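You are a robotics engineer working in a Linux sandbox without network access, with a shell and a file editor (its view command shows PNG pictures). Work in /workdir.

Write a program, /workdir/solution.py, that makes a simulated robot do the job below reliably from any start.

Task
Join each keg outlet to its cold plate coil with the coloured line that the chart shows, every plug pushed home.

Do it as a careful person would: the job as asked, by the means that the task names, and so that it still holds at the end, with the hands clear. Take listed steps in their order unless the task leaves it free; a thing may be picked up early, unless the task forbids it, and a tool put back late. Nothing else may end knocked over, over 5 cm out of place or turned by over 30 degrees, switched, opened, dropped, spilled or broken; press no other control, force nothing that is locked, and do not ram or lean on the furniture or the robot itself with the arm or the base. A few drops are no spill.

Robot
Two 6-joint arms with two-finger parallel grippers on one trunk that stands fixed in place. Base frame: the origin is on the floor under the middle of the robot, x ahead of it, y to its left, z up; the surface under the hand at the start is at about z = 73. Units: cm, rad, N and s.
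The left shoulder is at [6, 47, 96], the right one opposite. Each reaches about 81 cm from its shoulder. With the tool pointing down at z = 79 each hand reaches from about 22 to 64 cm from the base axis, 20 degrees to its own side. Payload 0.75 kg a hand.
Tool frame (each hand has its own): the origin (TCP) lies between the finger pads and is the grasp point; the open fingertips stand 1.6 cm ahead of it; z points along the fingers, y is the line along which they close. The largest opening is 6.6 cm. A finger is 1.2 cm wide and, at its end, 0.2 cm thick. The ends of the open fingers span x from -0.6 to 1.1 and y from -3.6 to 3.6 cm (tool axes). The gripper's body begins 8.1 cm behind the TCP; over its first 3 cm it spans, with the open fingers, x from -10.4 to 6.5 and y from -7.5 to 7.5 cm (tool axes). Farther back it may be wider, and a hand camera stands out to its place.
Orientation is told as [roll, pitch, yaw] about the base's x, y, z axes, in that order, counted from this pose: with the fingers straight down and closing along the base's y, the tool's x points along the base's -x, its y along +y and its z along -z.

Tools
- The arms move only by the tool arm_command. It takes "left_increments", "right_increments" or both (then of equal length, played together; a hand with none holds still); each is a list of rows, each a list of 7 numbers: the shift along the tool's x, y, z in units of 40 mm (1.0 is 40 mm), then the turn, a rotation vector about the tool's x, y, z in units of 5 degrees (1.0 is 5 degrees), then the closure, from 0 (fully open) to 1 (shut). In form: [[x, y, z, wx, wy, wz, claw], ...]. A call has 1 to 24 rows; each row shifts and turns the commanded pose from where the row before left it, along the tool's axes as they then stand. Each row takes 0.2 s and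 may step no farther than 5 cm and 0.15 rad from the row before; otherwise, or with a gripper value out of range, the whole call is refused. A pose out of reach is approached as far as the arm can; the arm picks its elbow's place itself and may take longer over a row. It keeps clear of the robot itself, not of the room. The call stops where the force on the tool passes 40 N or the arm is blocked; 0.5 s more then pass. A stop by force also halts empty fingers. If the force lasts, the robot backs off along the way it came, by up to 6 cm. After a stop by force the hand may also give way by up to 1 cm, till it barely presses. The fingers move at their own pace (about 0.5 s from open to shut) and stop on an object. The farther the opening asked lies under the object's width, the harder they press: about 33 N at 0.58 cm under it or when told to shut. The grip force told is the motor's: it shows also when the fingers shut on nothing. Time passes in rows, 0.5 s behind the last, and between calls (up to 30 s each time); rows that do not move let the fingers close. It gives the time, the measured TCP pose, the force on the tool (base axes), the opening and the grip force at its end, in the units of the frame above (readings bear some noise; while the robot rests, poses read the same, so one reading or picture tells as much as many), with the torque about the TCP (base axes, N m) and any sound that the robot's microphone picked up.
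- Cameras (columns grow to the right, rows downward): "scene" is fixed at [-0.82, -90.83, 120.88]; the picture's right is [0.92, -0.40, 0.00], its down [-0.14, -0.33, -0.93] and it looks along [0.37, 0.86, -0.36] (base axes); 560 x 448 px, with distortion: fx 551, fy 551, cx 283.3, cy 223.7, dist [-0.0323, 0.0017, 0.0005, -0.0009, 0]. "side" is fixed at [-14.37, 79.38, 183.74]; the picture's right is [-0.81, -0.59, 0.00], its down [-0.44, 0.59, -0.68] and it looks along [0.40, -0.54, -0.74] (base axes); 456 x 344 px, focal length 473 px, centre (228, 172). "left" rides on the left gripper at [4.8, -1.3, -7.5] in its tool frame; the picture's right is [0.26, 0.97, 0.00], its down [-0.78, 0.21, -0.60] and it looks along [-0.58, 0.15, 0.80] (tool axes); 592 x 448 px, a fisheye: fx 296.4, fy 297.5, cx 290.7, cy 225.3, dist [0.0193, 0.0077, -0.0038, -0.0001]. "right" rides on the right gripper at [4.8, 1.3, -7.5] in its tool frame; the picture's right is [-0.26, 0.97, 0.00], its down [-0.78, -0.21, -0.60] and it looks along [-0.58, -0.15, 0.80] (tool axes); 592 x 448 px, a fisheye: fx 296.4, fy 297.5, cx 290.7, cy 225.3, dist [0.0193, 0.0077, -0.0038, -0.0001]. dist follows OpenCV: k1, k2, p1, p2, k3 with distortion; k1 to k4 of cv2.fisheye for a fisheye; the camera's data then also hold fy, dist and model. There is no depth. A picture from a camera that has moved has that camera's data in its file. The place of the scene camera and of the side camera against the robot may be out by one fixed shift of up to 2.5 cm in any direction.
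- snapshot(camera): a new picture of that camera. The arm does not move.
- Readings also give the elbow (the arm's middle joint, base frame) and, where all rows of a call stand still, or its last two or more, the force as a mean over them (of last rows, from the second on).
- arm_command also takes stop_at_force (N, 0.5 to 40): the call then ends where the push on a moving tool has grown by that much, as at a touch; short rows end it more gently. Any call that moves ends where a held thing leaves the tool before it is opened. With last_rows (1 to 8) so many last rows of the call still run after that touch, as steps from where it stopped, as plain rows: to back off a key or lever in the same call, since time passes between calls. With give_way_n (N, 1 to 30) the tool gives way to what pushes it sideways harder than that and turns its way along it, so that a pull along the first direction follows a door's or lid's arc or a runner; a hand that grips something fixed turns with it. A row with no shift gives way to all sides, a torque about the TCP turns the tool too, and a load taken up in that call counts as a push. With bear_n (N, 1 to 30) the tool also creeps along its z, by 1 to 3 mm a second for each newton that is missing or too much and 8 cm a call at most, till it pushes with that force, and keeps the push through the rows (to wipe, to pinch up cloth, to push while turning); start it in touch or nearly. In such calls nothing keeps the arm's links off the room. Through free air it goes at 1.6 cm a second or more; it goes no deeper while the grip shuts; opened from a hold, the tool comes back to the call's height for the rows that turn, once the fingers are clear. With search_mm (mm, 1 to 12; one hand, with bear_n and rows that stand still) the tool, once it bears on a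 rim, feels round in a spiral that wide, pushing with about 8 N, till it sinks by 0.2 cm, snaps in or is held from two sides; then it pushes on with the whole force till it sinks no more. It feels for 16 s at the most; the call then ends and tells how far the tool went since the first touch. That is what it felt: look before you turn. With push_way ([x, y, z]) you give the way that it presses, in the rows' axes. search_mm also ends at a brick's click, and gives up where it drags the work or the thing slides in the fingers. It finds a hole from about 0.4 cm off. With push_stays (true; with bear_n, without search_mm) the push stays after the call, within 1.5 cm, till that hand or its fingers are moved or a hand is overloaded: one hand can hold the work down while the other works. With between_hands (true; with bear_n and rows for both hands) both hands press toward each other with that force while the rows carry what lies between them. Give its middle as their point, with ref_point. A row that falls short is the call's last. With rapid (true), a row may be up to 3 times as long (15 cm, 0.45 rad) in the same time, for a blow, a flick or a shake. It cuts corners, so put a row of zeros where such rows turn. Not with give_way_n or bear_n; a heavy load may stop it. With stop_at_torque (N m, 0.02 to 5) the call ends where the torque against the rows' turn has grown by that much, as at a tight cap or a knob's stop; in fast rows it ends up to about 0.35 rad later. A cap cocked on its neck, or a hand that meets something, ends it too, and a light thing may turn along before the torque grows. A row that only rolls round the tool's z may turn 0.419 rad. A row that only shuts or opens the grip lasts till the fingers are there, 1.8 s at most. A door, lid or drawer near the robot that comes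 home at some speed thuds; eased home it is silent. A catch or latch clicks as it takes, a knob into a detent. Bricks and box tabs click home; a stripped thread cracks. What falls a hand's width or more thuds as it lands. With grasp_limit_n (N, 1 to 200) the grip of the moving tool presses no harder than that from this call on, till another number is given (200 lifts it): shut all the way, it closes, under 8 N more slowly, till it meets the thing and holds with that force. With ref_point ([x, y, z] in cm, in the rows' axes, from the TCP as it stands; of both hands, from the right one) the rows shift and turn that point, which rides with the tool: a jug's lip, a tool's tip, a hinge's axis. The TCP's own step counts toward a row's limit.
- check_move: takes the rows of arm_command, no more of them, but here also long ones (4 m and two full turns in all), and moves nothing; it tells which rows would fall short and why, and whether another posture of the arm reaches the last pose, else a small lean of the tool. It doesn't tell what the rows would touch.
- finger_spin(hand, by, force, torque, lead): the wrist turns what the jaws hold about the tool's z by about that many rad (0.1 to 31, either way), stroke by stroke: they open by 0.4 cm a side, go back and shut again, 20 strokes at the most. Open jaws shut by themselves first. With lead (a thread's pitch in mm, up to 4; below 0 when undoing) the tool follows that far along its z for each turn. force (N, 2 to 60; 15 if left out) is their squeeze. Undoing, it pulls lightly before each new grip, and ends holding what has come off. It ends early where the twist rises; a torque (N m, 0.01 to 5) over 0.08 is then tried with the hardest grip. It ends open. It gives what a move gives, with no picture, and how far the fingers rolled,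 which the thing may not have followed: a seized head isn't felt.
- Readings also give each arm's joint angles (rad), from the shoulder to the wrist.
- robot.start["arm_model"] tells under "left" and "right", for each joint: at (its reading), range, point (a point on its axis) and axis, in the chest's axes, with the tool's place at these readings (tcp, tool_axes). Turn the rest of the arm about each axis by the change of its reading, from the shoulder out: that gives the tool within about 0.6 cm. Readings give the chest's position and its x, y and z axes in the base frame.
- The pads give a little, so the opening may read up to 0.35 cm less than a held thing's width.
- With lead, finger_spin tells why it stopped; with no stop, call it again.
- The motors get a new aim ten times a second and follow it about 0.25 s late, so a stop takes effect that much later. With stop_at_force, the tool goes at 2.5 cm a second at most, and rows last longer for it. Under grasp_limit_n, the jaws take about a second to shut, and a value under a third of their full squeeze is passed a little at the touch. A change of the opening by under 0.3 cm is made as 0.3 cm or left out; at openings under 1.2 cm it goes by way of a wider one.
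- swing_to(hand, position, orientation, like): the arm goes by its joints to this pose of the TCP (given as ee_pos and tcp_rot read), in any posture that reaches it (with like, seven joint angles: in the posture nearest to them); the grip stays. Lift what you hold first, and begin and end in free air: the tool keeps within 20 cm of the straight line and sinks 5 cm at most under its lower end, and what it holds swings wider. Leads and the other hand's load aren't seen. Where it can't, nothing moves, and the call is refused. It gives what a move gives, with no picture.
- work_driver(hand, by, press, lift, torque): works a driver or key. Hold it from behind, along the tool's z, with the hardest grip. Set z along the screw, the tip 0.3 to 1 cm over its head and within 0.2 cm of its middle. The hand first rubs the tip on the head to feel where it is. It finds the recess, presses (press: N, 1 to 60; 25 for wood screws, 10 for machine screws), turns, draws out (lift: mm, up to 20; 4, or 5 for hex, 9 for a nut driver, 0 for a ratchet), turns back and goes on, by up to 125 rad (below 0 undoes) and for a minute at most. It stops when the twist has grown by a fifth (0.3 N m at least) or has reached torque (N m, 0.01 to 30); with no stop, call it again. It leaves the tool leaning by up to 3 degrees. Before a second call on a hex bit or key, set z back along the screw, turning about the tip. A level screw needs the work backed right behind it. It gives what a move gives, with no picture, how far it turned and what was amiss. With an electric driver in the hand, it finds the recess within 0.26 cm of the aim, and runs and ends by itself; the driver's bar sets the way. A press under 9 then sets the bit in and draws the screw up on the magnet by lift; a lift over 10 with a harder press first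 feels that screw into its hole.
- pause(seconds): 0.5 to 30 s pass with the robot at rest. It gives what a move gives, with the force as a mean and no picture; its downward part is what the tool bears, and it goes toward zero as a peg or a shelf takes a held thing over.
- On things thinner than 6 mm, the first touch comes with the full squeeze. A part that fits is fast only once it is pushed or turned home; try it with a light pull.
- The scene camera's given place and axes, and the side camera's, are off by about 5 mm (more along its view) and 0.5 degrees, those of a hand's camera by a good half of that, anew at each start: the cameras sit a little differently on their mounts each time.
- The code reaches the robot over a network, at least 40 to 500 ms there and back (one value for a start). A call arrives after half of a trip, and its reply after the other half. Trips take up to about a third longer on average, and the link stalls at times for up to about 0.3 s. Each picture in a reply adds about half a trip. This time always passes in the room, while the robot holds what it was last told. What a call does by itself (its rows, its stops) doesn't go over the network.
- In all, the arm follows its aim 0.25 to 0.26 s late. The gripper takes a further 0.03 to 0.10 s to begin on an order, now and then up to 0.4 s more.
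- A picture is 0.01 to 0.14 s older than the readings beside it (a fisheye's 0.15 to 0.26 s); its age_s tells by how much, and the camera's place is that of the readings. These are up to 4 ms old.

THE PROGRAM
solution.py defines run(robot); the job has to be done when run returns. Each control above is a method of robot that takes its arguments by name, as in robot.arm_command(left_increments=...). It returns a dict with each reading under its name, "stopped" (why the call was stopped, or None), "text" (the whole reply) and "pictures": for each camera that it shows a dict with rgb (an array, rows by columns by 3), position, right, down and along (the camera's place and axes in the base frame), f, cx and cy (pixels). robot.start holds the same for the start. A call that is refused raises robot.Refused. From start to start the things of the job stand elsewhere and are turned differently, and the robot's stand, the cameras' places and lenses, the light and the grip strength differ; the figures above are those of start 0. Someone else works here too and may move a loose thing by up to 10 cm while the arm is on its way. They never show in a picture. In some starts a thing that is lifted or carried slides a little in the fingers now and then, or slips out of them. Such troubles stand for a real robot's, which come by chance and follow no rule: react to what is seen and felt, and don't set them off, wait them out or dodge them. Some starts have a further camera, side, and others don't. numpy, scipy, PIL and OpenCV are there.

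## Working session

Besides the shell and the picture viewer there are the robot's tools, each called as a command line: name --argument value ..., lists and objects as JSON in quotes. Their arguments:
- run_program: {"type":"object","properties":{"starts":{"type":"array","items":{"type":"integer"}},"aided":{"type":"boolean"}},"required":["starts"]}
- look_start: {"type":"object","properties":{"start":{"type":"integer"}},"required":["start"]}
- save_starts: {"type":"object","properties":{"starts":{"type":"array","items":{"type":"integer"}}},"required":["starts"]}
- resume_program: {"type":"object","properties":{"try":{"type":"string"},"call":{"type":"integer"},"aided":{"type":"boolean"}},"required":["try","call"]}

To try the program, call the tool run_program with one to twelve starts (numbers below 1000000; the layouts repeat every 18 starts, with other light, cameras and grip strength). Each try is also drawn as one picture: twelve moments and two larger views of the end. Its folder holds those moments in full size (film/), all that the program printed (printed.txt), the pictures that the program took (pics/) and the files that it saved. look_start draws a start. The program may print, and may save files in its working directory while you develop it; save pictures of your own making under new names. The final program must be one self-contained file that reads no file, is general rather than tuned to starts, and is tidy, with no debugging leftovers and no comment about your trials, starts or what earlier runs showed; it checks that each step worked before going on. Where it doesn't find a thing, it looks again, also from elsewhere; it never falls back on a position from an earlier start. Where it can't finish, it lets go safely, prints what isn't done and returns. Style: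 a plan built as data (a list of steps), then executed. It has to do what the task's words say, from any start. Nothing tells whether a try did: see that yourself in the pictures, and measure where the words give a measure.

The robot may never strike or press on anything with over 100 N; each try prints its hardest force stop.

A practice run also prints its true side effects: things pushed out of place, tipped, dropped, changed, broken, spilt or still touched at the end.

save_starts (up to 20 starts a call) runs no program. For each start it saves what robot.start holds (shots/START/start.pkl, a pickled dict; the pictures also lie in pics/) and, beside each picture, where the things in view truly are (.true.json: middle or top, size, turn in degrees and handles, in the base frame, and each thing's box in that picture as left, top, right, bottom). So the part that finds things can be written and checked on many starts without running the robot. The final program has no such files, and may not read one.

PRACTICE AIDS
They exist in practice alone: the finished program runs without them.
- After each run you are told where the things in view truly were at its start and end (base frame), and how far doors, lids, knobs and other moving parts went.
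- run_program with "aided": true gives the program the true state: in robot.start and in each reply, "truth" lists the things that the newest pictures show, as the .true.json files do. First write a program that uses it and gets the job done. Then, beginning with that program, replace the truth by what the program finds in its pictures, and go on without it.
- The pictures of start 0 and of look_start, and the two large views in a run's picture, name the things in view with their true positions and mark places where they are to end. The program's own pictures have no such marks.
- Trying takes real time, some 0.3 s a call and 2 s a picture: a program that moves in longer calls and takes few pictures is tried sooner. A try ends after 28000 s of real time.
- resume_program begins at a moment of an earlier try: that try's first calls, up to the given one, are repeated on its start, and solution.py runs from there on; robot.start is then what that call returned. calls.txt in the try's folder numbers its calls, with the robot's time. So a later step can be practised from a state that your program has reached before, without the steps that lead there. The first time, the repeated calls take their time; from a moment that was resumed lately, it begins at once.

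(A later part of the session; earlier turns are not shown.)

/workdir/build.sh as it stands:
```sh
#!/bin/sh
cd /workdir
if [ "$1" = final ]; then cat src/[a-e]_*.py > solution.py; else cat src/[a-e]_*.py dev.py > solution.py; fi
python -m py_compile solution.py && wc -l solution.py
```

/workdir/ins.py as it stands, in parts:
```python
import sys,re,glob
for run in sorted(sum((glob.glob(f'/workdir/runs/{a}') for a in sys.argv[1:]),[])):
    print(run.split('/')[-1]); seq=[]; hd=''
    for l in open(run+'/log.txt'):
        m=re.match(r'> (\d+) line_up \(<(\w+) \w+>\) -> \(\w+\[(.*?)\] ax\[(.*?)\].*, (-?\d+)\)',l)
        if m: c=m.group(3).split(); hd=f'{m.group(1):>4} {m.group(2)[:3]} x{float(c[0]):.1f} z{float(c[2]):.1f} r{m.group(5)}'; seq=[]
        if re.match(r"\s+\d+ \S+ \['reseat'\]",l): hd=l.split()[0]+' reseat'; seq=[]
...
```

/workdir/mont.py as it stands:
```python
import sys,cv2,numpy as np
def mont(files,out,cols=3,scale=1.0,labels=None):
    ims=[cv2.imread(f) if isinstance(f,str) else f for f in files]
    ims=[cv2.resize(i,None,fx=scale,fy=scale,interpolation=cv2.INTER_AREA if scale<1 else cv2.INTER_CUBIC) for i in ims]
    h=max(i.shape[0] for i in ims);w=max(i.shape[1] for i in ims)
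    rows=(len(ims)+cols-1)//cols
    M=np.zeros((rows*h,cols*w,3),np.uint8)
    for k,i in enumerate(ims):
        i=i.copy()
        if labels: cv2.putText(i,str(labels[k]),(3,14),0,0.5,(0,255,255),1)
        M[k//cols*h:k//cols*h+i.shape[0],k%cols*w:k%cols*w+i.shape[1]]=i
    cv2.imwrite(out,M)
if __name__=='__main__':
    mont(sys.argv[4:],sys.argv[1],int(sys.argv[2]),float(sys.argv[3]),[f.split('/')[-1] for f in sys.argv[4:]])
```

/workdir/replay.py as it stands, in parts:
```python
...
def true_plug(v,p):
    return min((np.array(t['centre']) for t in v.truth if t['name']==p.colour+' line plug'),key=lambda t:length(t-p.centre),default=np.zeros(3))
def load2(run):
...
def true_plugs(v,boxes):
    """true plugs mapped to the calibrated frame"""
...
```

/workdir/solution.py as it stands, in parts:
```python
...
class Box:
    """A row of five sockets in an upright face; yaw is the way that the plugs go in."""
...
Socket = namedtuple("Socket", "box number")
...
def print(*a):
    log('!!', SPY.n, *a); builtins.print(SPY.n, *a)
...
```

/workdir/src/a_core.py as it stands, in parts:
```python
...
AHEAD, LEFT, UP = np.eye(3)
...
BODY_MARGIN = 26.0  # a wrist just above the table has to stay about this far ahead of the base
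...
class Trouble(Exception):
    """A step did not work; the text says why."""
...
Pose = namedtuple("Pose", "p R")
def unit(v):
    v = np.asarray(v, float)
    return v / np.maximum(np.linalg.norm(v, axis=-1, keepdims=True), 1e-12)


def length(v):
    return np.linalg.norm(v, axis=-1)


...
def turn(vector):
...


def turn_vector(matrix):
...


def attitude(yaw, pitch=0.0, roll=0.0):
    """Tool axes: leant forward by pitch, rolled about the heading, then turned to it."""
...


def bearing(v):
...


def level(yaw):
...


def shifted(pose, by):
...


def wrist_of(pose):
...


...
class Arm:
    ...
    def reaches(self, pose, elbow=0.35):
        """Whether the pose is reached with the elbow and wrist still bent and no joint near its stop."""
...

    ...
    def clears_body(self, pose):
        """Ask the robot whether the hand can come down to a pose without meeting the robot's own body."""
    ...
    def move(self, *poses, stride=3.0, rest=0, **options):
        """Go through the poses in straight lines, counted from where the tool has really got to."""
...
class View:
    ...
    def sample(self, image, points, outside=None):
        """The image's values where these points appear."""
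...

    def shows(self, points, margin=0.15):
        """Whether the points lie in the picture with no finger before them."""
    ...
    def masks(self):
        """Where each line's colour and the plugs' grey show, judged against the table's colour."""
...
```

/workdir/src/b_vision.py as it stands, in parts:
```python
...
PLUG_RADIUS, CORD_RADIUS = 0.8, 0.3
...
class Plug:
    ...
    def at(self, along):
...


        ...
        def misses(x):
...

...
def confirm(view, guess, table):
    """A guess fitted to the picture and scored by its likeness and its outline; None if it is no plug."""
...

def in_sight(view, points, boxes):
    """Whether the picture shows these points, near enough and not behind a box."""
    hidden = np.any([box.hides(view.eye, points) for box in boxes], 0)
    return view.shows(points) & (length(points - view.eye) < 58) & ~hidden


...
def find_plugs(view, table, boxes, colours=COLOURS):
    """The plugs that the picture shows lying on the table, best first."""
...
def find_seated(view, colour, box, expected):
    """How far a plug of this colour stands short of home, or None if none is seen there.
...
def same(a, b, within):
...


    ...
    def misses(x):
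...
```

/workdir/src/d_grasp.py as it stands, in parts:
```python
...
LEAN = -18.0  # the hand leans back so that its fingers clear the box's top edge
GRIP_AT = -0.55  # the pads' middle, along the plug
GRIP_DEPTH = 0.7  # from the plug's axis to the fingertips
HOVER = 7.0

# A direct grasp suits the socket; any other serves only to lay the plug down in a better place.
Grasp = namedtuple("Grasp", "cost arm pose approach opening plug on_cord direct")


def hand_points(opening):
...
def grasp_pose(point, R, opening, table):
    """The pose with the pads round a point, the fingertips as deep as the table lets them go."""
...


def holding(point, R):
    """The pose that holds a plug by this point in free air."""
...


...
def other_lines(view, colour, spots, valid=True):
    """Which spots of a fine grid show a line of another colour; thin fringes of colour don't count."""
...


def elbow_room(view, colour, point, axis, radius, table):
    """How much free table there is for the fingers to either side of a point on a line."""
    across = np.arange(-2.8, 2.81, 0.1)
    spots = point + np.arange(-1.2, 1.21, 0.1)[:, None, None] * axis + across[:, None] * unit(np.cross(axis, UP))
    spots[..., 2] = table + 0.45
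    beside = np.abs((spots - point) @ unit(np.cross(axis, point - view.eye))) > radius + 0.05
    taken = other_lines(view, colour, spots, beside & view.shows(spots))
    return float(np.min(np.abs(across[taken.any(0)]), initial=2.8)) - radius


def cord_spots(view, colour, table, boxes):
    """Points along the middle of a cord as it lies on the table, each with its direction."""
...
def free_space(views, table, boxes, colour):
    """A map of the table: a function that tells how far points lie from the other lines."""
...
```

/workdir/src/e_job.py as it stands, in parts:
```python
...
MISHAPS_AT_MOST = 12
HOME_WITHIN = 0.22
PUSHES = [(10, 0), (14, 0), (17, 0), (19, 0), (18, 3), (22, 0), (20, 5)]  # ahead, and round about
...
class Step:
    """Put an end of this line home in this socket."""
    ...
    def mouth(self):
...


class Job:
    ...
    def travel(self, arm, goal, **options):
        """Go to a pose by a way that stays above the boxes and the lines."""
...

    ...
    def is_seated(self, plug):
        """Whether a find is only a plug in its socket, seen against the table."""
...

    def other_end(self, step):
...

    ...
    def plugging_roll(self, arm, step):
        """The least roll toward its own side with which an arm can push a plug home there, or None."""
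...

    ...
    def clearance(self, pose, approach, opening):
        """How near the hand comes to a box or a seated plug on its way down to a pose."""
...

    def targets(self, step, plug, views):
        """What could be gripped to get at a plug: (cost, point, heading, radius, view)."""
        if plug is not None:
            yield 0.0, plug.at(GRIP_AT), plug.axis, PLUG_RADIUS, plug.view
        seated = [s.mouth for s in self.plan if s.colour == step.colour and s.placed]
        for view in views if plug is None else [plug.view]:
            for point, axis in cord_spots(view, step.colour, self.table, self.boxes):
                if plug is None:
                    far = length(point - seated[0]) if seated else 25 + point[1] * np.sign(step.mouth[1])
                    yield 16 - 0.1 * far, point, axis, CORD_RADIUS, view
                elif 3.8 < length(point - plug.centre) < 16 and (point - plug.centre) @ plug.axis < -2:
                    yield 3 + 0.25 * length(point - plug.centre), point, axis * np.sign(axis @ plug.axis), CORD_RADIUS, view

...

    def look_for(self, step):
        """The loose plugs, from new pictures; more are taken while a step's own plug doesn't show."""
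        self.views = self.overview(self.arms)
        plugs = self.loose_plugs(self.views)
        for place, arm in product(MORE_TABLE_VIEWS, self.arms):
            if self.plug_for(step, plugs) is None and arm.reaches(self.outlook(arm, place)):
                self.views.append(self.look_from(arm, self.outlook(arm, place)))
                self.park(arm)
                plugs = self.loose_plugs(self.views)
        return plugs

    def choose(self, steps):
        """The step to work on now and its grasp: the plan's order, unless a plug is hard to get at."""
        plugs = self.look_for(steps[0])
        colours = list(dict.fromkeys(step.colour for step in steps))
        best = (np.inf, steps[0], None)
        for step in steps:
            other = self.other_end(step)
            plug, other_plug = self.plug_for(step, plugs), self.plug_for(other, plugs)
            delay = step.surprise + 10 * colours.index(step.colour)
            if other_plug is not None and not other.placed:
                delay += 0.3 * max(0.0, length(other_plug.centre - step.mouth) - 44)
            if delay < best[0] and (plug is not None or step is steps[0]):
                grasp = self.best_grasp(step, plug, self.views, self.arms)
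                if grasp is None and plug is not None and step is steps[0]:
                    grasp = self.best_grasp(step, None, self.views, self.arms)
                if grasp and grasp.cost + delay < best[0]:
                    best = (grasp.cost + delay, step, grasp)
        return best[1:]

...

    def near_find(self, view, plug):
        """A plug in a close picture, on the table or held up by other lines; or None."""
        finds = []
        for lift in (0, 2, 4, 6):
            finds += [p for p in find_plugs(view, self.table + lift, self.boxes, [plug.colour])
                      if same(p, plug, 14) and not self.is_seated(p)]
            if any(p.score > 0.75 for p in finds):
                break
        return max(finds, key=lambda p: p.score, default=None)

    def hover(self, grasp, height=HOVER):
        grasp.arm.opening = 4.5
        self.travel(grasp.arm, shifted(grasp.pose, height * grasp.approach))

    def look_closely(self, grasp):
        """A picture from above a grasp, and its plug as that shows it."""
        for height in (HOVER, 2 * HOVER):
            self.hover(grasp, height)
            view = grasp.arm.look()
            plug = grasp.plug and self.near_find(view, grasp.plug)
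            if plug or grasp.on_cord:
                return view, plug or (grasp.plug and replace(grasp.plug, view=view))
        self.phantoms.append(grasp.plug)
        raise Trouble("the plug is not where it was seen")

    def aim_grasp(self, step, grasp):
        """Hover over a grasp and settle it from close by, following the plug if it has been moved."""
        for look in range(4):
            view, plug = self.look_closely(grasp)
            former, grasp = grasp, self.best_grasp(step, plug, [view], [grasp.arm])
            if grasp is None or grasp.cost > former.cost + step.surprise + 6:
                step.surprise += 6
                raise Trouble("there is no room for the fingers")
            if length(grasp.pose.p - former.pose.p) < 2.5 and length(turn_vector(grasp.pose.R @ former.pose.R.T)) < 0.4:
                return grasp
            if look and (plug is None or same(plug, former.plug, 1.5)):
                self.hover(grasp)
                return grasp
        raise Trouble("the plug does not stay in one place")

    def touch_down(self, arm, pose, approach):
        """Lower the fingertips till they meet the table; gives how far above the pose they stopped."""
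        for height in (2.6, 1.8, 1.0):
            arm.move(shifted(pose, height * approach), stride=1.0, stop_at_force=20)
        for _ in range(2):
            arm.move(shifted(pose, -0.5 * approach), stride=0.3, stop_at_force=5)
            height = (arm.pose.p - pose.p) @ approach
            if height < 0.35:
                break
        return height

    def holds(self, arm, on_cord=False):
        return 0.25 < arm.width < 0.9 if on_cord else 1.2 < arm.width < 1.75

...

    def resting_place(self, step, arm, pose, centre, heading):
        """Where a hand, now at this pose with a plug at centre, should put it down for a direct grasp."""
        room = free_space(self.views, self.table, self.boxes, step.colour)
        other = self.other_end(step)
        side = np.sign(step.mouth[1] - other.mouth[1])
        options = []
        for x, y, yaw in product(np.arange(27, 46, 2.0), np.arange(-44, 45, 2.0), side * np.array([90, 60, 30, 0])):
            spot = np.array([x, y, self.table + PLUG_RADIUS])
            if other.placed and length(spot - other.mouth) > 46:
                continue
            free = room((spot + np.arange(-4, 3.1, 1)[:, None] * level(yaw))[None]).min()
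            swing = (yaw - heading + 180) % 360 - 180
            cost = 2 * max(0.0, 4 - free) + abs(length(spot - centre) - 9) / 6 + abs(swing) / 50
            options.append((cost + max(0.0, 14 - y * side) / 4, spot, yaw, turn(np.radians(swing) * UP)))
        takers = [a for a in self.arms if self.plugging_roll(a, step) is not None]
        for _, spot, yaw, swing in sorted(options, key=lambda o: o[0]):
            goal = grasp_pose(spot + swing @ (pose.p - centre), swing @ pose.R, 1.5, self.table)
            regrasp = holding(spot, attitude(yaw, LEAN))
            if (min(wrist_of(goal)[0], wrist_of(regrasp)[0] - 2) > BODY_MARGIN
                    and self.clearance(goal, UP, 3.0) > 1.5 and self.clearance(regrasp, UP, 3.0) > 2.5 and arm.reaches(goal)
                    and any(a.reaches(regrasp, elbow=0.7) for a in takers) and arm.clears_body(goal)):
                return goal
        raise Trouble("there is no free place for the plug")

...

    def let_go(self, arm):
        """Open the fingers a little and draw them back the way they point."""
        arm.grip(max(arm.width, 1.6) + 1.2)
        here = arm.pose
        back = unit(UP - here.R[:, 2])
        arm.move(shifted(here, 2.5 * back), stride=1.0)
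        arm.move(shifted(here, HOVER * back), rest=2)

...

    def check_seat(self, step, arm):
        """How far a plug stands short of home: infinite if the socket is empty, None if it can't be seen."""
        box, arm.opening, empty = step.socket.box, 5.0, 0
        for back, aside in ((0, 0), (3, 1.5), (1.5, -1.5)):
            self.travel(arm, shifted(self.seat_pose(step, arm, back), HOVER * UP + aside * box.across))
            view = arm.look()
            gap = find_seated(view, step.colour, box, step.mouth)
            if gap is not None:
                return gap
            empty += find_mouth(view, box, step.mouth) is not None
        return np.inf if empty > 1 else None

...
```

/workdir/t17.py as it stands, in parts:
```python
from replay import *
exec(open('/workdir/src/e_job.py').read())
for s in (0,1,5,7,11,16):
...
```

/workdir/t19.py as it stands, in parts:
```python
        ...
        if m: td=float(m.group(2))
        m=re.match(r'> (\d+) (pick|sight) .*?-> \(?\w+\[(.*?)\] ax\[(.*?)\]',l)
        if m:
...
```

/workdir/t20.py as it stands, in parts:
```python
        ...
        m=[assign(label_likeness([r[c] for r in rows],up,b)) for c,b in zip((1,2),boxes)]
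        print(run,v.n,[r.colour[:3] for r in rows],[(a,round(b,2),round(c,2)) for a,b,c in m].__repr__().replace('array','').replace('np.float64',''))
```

View /workdir/v/a.png

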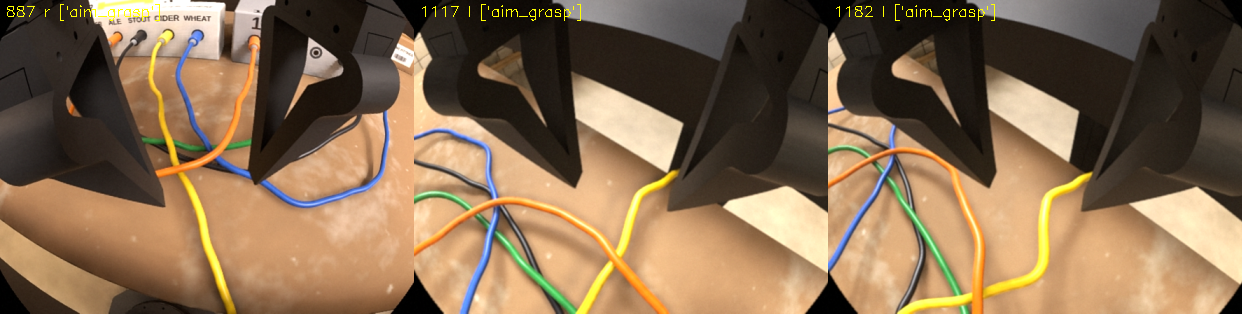

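```bash
cd /workdir && python - <<'EOF'
p='src/e_job.py'; s=open(p).read()
def rep(a,b,new):
    global s
    i=s.index(a); j=s.index(b,i) if b else len(s)
    s=s[:i]+new+s[j:]
def sub(a,b):
    global s
    assert s.count(a)==1,(a,s.count(a))
    s=s.replace(a,b)
rep("    def targets(","    def look_for(",'''    def holds_on(self, step, plug, views):
        """Where a plug could be got at: by its body, by the cord behind it or, unseen, by the cord's far end."""
        if plug is not None:
            yield Hold(0.0, plug.at(GRIP_AT), plug.axis, PLUG_RADIUS, plug)
            for point, axis in cord_spots(plug.view, step.colour, self.table, self.boxes):
                tail = length(point - plug.centre)
                if 3.8 < tail < 16 and (point - plug.centre) @ plug.axis < -2:
                    yield Hold(3 + 0.25 * tail, point, axis * np.sign(axis @ plug.axis), CORD_RADIUS, plug)
            return
        root = self.other_end(step).mouth
        for view in views:
            for point, axis in cord_spots(view, step.colour, self.table, self.boxes):
                axis, tail = axis * np.sign(axis @ (point - root)), max(LINE_LENGTH - 1.1 * length(point - root), 5.0)
                guess = Plug(step.colour, point + min(tail, 30.0) * axis, axis, 0.0, view)
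                yield Hold(10 + 0.25 * tail, point, axis, CORD_RADIUS, guess)

    def best_grasp(self, step, plug, views, arms):
        """The least awkward way to take hold of a step's plug, or None."""
        pluggers = [arm for arm in arms if self.plugging_roll(arm, step) is not None]
        options = []
        for hold in self.holds_on(step, plug, views):
            on_cord = hold.radius == CORD_RADIUS
            room = elbow_room(hold, self.table)
            opening = 2 * (hold.radius + np.clip(room - 0.7, 0.4, 1.4 if on_cord else 0.7))
            crowded = np.interp(room, (0.0, 0.5, 0.9, 1.4), (12, 8, 1.2, 0)) + 2.5 * step.misses.count(on_cord)
            for arm, flip, pitch, roll in product(arms, (0, 180), (LEAN, LEAN + 5, 0), (0, -10, 10, -20, 20, -28, 28)):
                if on_cord and (abs(roll) > 10 or pitch == LEAN + 5):
                    continue
                direct = not on_cord and arm in pluggers and not flip and pitch < 0 and abs(roll) <= 10
                yaw = (bearing(hold.axis) + flip + 180) % 360 - 180
                pose = grasp_pose(hold.point, attitude(yaw, pitch, roll), opening, max(self.table, hold.point[2] - 1.3))
                awkward = (3 * (not direct) + abs(roll) / 14 + flip / 360 + abs(pitch - LEAN * direct) / 30
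                           + max(0.0, -hold.point[1] * arm.side) / 20 + 2.5 * max(0.0, BODY_MARGIN - wrist_of(pose)[0]))
                approach = attitude(yaw, 0, roll) @ -UP
                options.append(Grasp(hold.cost + crowded + awkward, arm, pose, approach, opening, hold.plug, on_cord, direct))
        return next(filter(self.is_feasible, sorted(options, key=lambda grasp: grasp.cost)[:400]), None)

    def is_feasible(self, grasp):
        arm, pose = grasp.arm, grasp.pose
        return (self.clearance(pose, grasp.approach, grasp.opening) > 0.45 and arm.reaches(pose)
                and arm.reaches(shifted(pose, HOVER * grasp.approach)) and arm.clears_body(pose))

''')
rep("    def near_find(","    def touch_down(",'''    def near_find(self, view, plug):
        """A plug in a close picture, on the table or held up by other lines; or None."""
        finds = []
        for lift in (0, 2, 4, 6):
            finds += [p for p in find_plugs(view, self.table + lift, self.boxes, [plug.colour])
                      if same(p, plug, 14) and not self.is_seated(p)]
            if any(p.score > 0.75 for p in finds):
                break
        return max(finds, key=lambda p: p.score, default=None) or find_again(view, plug, self.table)

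    def hover(self, grasp, height=HOVER):
        grasp.arm.opening = 4.5
        self.travel(grasp.arm, shifted(grasp.pose, height * grasp.approach))

    def look_closely(self, grasp):
        """A picture from above a grasp, and its plug as that shows it; None for a plug never yet seen."""
        for height in (HOVER, 2 * HOVER):
            self.hover(grasp, height)
            view = grasp.arm.look()
            plug = self.near_find(view, grasp.plug)
            if plug or grasp.on_cord:
                return view, plug or (replace(grasp.plug, view=view) if grasp.plug.score else None)
        self.phantoms.append(grasp.plug)
        raise Trouble("the plug is not where it was seen")

    def aim_grasp(self, step, grasp):
        """Hover over a grasp and settle it from close by, following the plug if it has been moved."""
        for look in range(4):
            view, plug = self.look_closely(grasp)
            former, grasp = grasp, self.best_grasp(step, plug, [view], [grasp.arm])
            if grasp is None or grasp.cost > former.cost + step.surprise + 6:
                step.surprise += 6
                raise Trouble("there is no room for the fingers")
            if length(grasp.pose.p - former.pose.p) < 2.5 and length(turn_vector(grasp.pose.R @ former.pose.R.T)) < 0.4:
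                return grasp
            if look and (plug is None or same(plug, former.plug, 1.5)):
                self.hover(grasp)
                return grasp
        raise Trouble("the plug does not stay in one place")

''')
sub("return 0.25 < arm.width < 0.9 if on_cord","return 0.1 < arm.width < 0.9 if on_cord")
rep("    def resting_place(","    def let_go(",'''    def resting_place(self, step, grasp):
        """The pose at which a grasp should let go, for the plug to lie free and well inside the table."""
        arm, pose, plug, other = grasp.arm, grasp.pose, grasp.plug, self.other_end(step)
        room = free_space(self.views, self.table, self.boxes, step.colour)
        side = np.sign(step.mouth[1] - other.mouth[1])
        tether = 0.76 * (LINE_LENGTH - length(pose.p - plug.centre)) if other.placed else np.inf
        options = []
        for x, y, yaw in product(np.arange(28, 47, 2.0), np.arange(-44, 45, 2.0), side * np.array([90, 60, 30, 0])):
            spot = np.array([x, y, self.table + PLUG_RADIUS])
            swing = (yaw - bearing(plug.axis) + 180) % 360 - 180
            R = turn(np.radians(swing) * UP)
            goal = Pose(spot + R @ (pose.p - plug.centre), R @ pose.R)
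            if length(goal.p - other.mouth) < tether:
                free = room((spot + np.arange(-4, 3.1, 1)[:, None] * level(yaw))[None]).min()
                cost = (2 * max(0.0, 4 - free) + abs(length(spot - plug.centre) - 9) / 6 + abs(swing) / 50
                        + max(0.0, 14 - y * side) / 4 + max(0.0, 34 - x) / 3)
                options.append((cost, goal, holding(spot, attitude(yaw, LEAN))))
        takers = [a for a in self.arms if self.plugging_roll(a, step) is not None]
        for _, goal, regrasp in sorted(options, key=lambda option: option[0]):
            goal = grasp_pose(goal.p, goal.R, 1.5, self.table)
            if (min(wrist_of(goal)[0], wrist_of(regrasp)[0] - 2) > BODY_MARGIN
                    and self.clearance(goal, UP, 3.0) > 1.5 and self.clearance(regrasp, UP, 3.0) > 2.5 and arm.reaches(goal)
                    and any(a.reaches(regrasp, elbow=0.7) for a in takers) and arm.clears_body(goal)):
                return goal
        raise Trouble("there is no free place for the plug")

    def lay_down(self, step, grasp):
        """Carry what a grasp has taken to a free place and let it go there."""
        arm, goal = grasp.arm, self.resting_place(step, grasp)
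        above = shifted(goal, max(6.0, 0.6 * length(grasp.pose.p - grasp.plug.centre)) * UP)
        if length(arm.pose.p - grasp.pose.p) < 6:
            arm.move(shifted(grasp.pose, 6 * grasp.approach), above, stride=2.0)
        else:
            self.travel(arm, above)
        arm.move(shifted(goal, 3 * UP), stride=1.5)
        arm.move(shifted(goal, 0.3 * UP), stride=0.5, stop_at_force=8)
        self.let_go(arm)
        self.phantoms.clear()

''')
open(p,'w').write(s)

p='src/d_grasp.py'; s=open(p).read()
sub('''HOVER = 7.0

''','''HOVER = 7.0
LINE_LENGTH = 61.0

# A place on a line to take hold of, with the line's heading and radius there, and the plug that it is for.
Hold = namedtuple("Hold", "cost point axis radius plug")
''')
rep("def elbow_room(","    across = np.arange",'''def elbow_room(hold, table):
    """How much free table there is for the fingers to either side of a hold."""
    _, point, axis, radius, plug = hold
''')
sub('''    beside = np.abs((spots - point) @ unit(np.cross(axis, point - view.eye))) > radius + 0.05
    taken = other_lines(view, colour, spots, beside & view.shows(spots))''','''    beside = np.abs((spots - point) @ unit(np.cross(axis, point - plug.view.eye))) > radius + 0.05
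    taken = other_lines(plug.view, plug.colour, spots, beside & plug.view.shows(spots))''')
open(p,'w').write(s)

p='src/b_vision.py'; s=open(p).read()
sub("def in_sight(",'''def find_again(view, plug, table):
    """A plug that is known from another picture, by its body alone; or None."""
    found = confirm(view, plug, table)
    if found is None:
        return None
    body = found.at(np.arange(-1.5, 0.9, 0.2)[:, None]) + 0.5 * unit(view.eye - found.centre)
    return found if view.sample(view.masks[plug.colour], body[None], 0).mean() > 0.4 else None


def in_sight(''')
open(p,'w').write(s)
EOF
./build.sh; grep -n "grasp.plug is None\|plug is None" src/e_job.py
```

```text
1671 solution.py
303:            if look and (plug is None or same(plug, former.plug, 1.5)):
```

```bash
cd /workdir && python - <<'EOF'
p='src/e_job.py'; s=open(p).read()
def sub(a,b):
    global s
    assert s.count(a)==1,(a,s.count(a))
    s=s.replace(a,b)
sub("if 3.8 < tail < 16 and","if 3.8 < tail < 26 and")
sub("[:400]","[:800]")
sub('''                if grasp is None and plug is not None and step is steps[0]:
                    grasp = self.best_grasp(step, None, self.views, self.arms)
''','')
open(p,'w').write(s)
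EOF
cat > mkresume.py <<'EOF'
"""python mkresume.py RUN CALL: dev build that takes calibration and state from an earlier run"""
from replay import *
import os
run,call=sys.argv[1],int(sys.argv[2])
arms,V,boxes,table=load2(run); seen={}
yc=5*round((boxes[0].middle[1]+boxes[1].middle[1])/10)
W=dict(green=(0,1),orange=(1,0),black=(2,3),yellow=(3,2),blue=(4,4)); done=set()
for v in V:
    if v.n<=call:
        for t in v.truth:
            if t['name'].endswith('line plug') and abs(t['centre'][2]-77.5)<0.2 and t['centre'][0]>52.2: done.add((t['name'].split()[0],int(t['centre'][1]<yc)))
src=f'''

def _plan(job):
    job.table={table!r}; job.boxes=[Box(np.array(m), y, p) for m, y, p in {[(b.middle.tolist(),float(b.yaw),float(b.pitch)) for b in boxes]!r}]
    for a,(o,m) in zip(job.arms,{[(a.offsets.tolist(),a.mount_error.tolist()) for a in arms.values()]!r}): a.offsets=np.array(o); a.mount_error=np.array(m)
    job.plan=[Step(c,col,Socket(job.boxes[k],{W!r}[c][k])) for c in ('black','blue','green','yellow','orange') for k,col in enumerate(COLUMNS)]
    for s in job.plan: s.placed=s.done=(s.colour,list(COLUMNS).index(s.column)) in {done!r}
Job.make_plan=_plan
'''.replace('np.float64','')
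os.system('./build.sh'); open('solution.py','a').write(src); print(sorted(done))
EOF
python mkresume.py 019_start2 837; sed -n 835,840p runs/019_start2/calls.txt | cut -c1-120
```

```text
1669 solution.py
[('black', 0), ('black', 1), ('blue', 0), ('blue', 1), ('green', 0), ('green', 1), ('orange', 0), ('orange', 1), ('yellow', 0)]
835 1629.8 s arm_command
836 1631.2 s arm_command
837 1632.5 s arm_command
838 1634.0 s arm_command
839 1636.6 s arm_command
840 1639.7 s arm_command
```

resume_program --try "019_start2" --call 839 --aided true

```text
start 2: the program ran to its end; ended at 1887 s after 121 calls; force stops 0; side effects: none; picture: runs/020_start2/film.png
truly, at the start (base frame, cm): green beer line middle [46.6, -20.6, 73.4]; green line plug middle [50.1, 9.4, 73.8], turned 0.0 degrees; green line plug middle [41.7, -50.5, 73.8], turned 174.0 degrees; orange beer line middle [25.4, -6.5, 73.4]; orange line plug middle [26.2, 24.0, 73.8], turned 178.0 degrees; orange line plug middle [24.7, -36.8, 73.8], turned -1.0 degrees; black beer line middle [45.6, -17.9, 73.7]; black line plug middle [43.8, 12.4, 73.8], turned -178.0 degrees; black line plug middle [49.4, -48.1, 73.9], turned 5.0 degrees; yellow beer line middle [30.1, -4.6, 73.4]; yellow line plug middle [30.8, 25.8, 73.8], turned 178.0 degrees; yellow line plug middle [29.4, -35.0, 73.8], turned -1.0 degrees; blue beer line middle [36.7, -13.0, 73.4]; blue line plug middle [37.6, 17.4, 73.8], turned 179.0 degrees; blue line plug middle [35.9, -43.3, 73.8], turned 178.0 degrees
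truly, at the end (base frame, cm): green beer line middle [39.2, -4.1, 75.5]; green line plug middle [52.4, 14.5, 77.5], turned -90.0 degrees; green line plug middle [52.4, -19.5, 77.5], turned 109.0 degrees; orange beer line middle [37.4, -3.3, 75.4]; orange line plug middle [52.4, 9.5, 77.5], turned -88.0 degrees; orange line plug middle [52.4, -14.5, 77.5], turned -92.0 degrees; black beer line middle [38.8, -12.7, 75.2]; black line plug middle [52.4, 4.5, 77.5], turned 93.0 degrees; black line plug middle [52.4, -29.5, 77.5], turned 85.0 degrees; yellow beer line middle [37.6, -14.2, 75.5]; yellow line plug middle [52.3, -0.5, 77.5], turned -89.0 degrees; yellow line plug middle [52.4, -24.5, 77.5], turned -89.0 degrees; blue beer line middle [38.0, -20.6, 75.1]; blue line plug middle [52.4, -5.5, 77.5], turned 88.0 degrees; blue line plug middle [52.4, -34.5, 77.5], turned 105.0 degrees
121 All ten plugs are home.
done 10 tries [0, 0, 0, 0, 0, 0, 0, 2, 0, 0] cpu 14
```

```bash
cd /workdir && cat > t22.py <<'EOF'
from replay import *
for run in sorted(sum((glob.glob(f'/workdir/runs/{a}') for a in sys.argv[1:]),[])):
    run=run.split('/')[-1]
    arms,V,boxes,table=load2(run); out={}
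    for v in V:
        if v.ctx[-1:]==['check_seat']:
            box,m=min(((b,s) for b in boxes for s in b.sockets),key=lambda s:abs(s[1][1]-v.tool.p[1]))
            t=min(true_plugs(v,boxes),key=lambda t:length(t.centre-m+1.1*AHEAD))
            tx=min((u['centre'] for u in v.truth if u['name']==t.colour+' line plug'),key=lambda c:length(c-t.centre))[0]
            g=find_seated(v,t.colour,box,m); out.setdefault((t.colour[:3],round(m[1])),[]).append(f'{52.4-tx:.1f}:{g if g is None else round(g,2)}'.replace('0.0:',''))
    print(run,'; '.join(k[0]+' '+' '.join(v) for k,v in out.items()))
EOF
python t22.py '019_start[24568]' '020*'; python ins.py '019_start[24568]'
```

```text
019_start2 gre -0.06 -0.02 -0.02; gre -0.06 -0.02 -0.02; bla -0.06 -0.02 -0.02; bla 0.02 0.02 0.02; blu -0.02 -0.02 -0.02; blu -0.02 -0.02 -0.06; yel 0.1:-0.02 3.8:None 3.8:None 3.8:None -0.06 0.2:0.02; ora -0.02 -0.06 -0.02; ora -0.14 -0.02 -0.1; bla None None None None None None
019_start4 bla -0.02 -0.02; bla -0.02 -0.02; blu -0.06 -0.02; blu -0.02 -0.02; gre -0.06 -0.06; ora -0.06 -0.1; gre -0.02 -0.02; ora -0.14 -0.06; yel -0.18 -0.06; yel -0.02 -0.06
019_start5 blu -0.1 -0.06; bla -0.02 0.1:0.06; bla -0.06 -0.06; gre -0.1 -0.06; gre -0.02 0.02; blu 0.02 -0.02; yel 1.0:0.98 -0.06 -0.02; yel -0.1 -0.06; ora -0.06 -0.06; ora -0.06 -0.06
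019_start6 bla -0.02 -0.02; bla 0.5:0.58 0.5:0.5 -0.02 0.02; blu -0.02 0.02; blu -0.02 -0.02; gre -0.02 0.02; gre -0.02 -0.02; ora -0.14 -0.02; ora -0.02 0.02; yel 0.02 0.02; yel 0.02 0.02
019_start8 bla -0.02 -0.02; bla -0.06 -0.06; blu -0.06 -0.06; blu -0.06 -0.06; yel -0.14 -0.14; yel -0.06 -0.02; gre -0.06 -0.02; gre -0.02 -0.02; ora -0.14 -0.06; ora -0.14 -0.14
020_start2 yel -0.06 -0.06
019_start2
   r e18 19/12 19/15 23/16* 
   l e18 19/12 19/15 23/16* 
   r e18 19/12 19/15 23/16* 
   l e18 19/12 19/15 23/16* 
   r e18 19/12 19/15 23/16* 
   r e18 19/12 19/15 23/16* 
   l e18 19/12 19/15 23/16* 
   r e18 19/12 19/15 23/16* 
   l e18 19/12 19/15 23/16* 
   l e18 19/12 19/15 23/16* 
019_start4
   l e14 17/7 19/13 24/13* 
   r e14 17/7 19/13 24/13* 
   l e14 17/7 19/13 24/13* 
   r e14 17/7 19/13 24/13* 
   r e14 17/7 19/13 24/13* 
   r e14 17/7 19/13 24/13* 
   l e14 17/7 19/13 24/13* 
   l e14 17/7 19/13 24/13* 
   l e14 17/7 19/13 24/13* 
   r e14 17/7 19/13 24/13* 
019_start5
   r e14 17/5 18/11 20/18 24/11* 
   l e14 17/5 18/11 20/18 24/11* 
   r e14 17/5 18/11 20/18 24/11* 
   r e14 17/5 18/11 20/18 24/11* 
   l e14 17/5 18/11 20/18 24/11* 
   l e14 17/5 18/11 20/18 24/11* 
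   l e14 17/5 18/11 20/18 24/11* FAIL
  526 reseat l 17/8 17/15 17/15 17/19 20/18 23/11* 
  526 reseat r 17/8 17/15 17/15 17/19 20/18 23/11* 
  526 reseat l 17/8 17/15 17/15 17/19 20/18 23/11* 
  526 reseat r 17/8 17/15 17/15 17/19 20/18 23/11* 
019_start6
   r e17 17/13 18/14 19/15 19/21 24/15* 
   l e17 17/13 18/14 19/15 19/21 24/15* FAIL
  146 reseat l 19/11 19/16 19/15 19/19 20/2B FAIL
  162 reseat l 24/12S* 
  162 reseat r 24/12S* 
  162 reseat r 24/12S* 
  162 reseat l 24/12S* 
  162 reseat r 24/12S* 
  162 reseat r 24/12S* 
  162 reseat l 24/12S* 
  162 reseat l 24/12S* 
  162 reseat r 24/12S* 
019_start8
   r e14 17/6 19/12 20/17 23/15* 
   l e14 17/6 19/12 20/17 23/15* 
   l e14 17/6 19/12 20/17 23/15* 
   r e14 17/6 19/12 20/17 23/15* 
   r e14 17/6 19/12 20/17 23/15* 
   l e14 17/6 19/12 20/17 23/15* 
   l e14 17/6 19/12 20/17 23/15* 
   r e14 17/6 19/12 20/17 23/15* 
   r e14 17/6 19/12 20/17 23/15* 
   l e14 17/6 19/12 20/17 23/15* 
```

```bash
cd /workdir && sed -i 's/^HOME_WITHIN = 0.22/HOME_WITHIN = 0.13/' src/e_job.py && python - <<'EOF'
p='/workdir/ins.py'; s=open(p).read()
s=s.replace(r'''ax\[(.*?)\].*, (-?\d+)\)',l)''',r'''ax\[(.*?)\]',l)''').replace(" r{m.group(5)}'","'")
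open(p,'w').write(s)
EOF
./build.sh
```

```text
1669 solution.py
```

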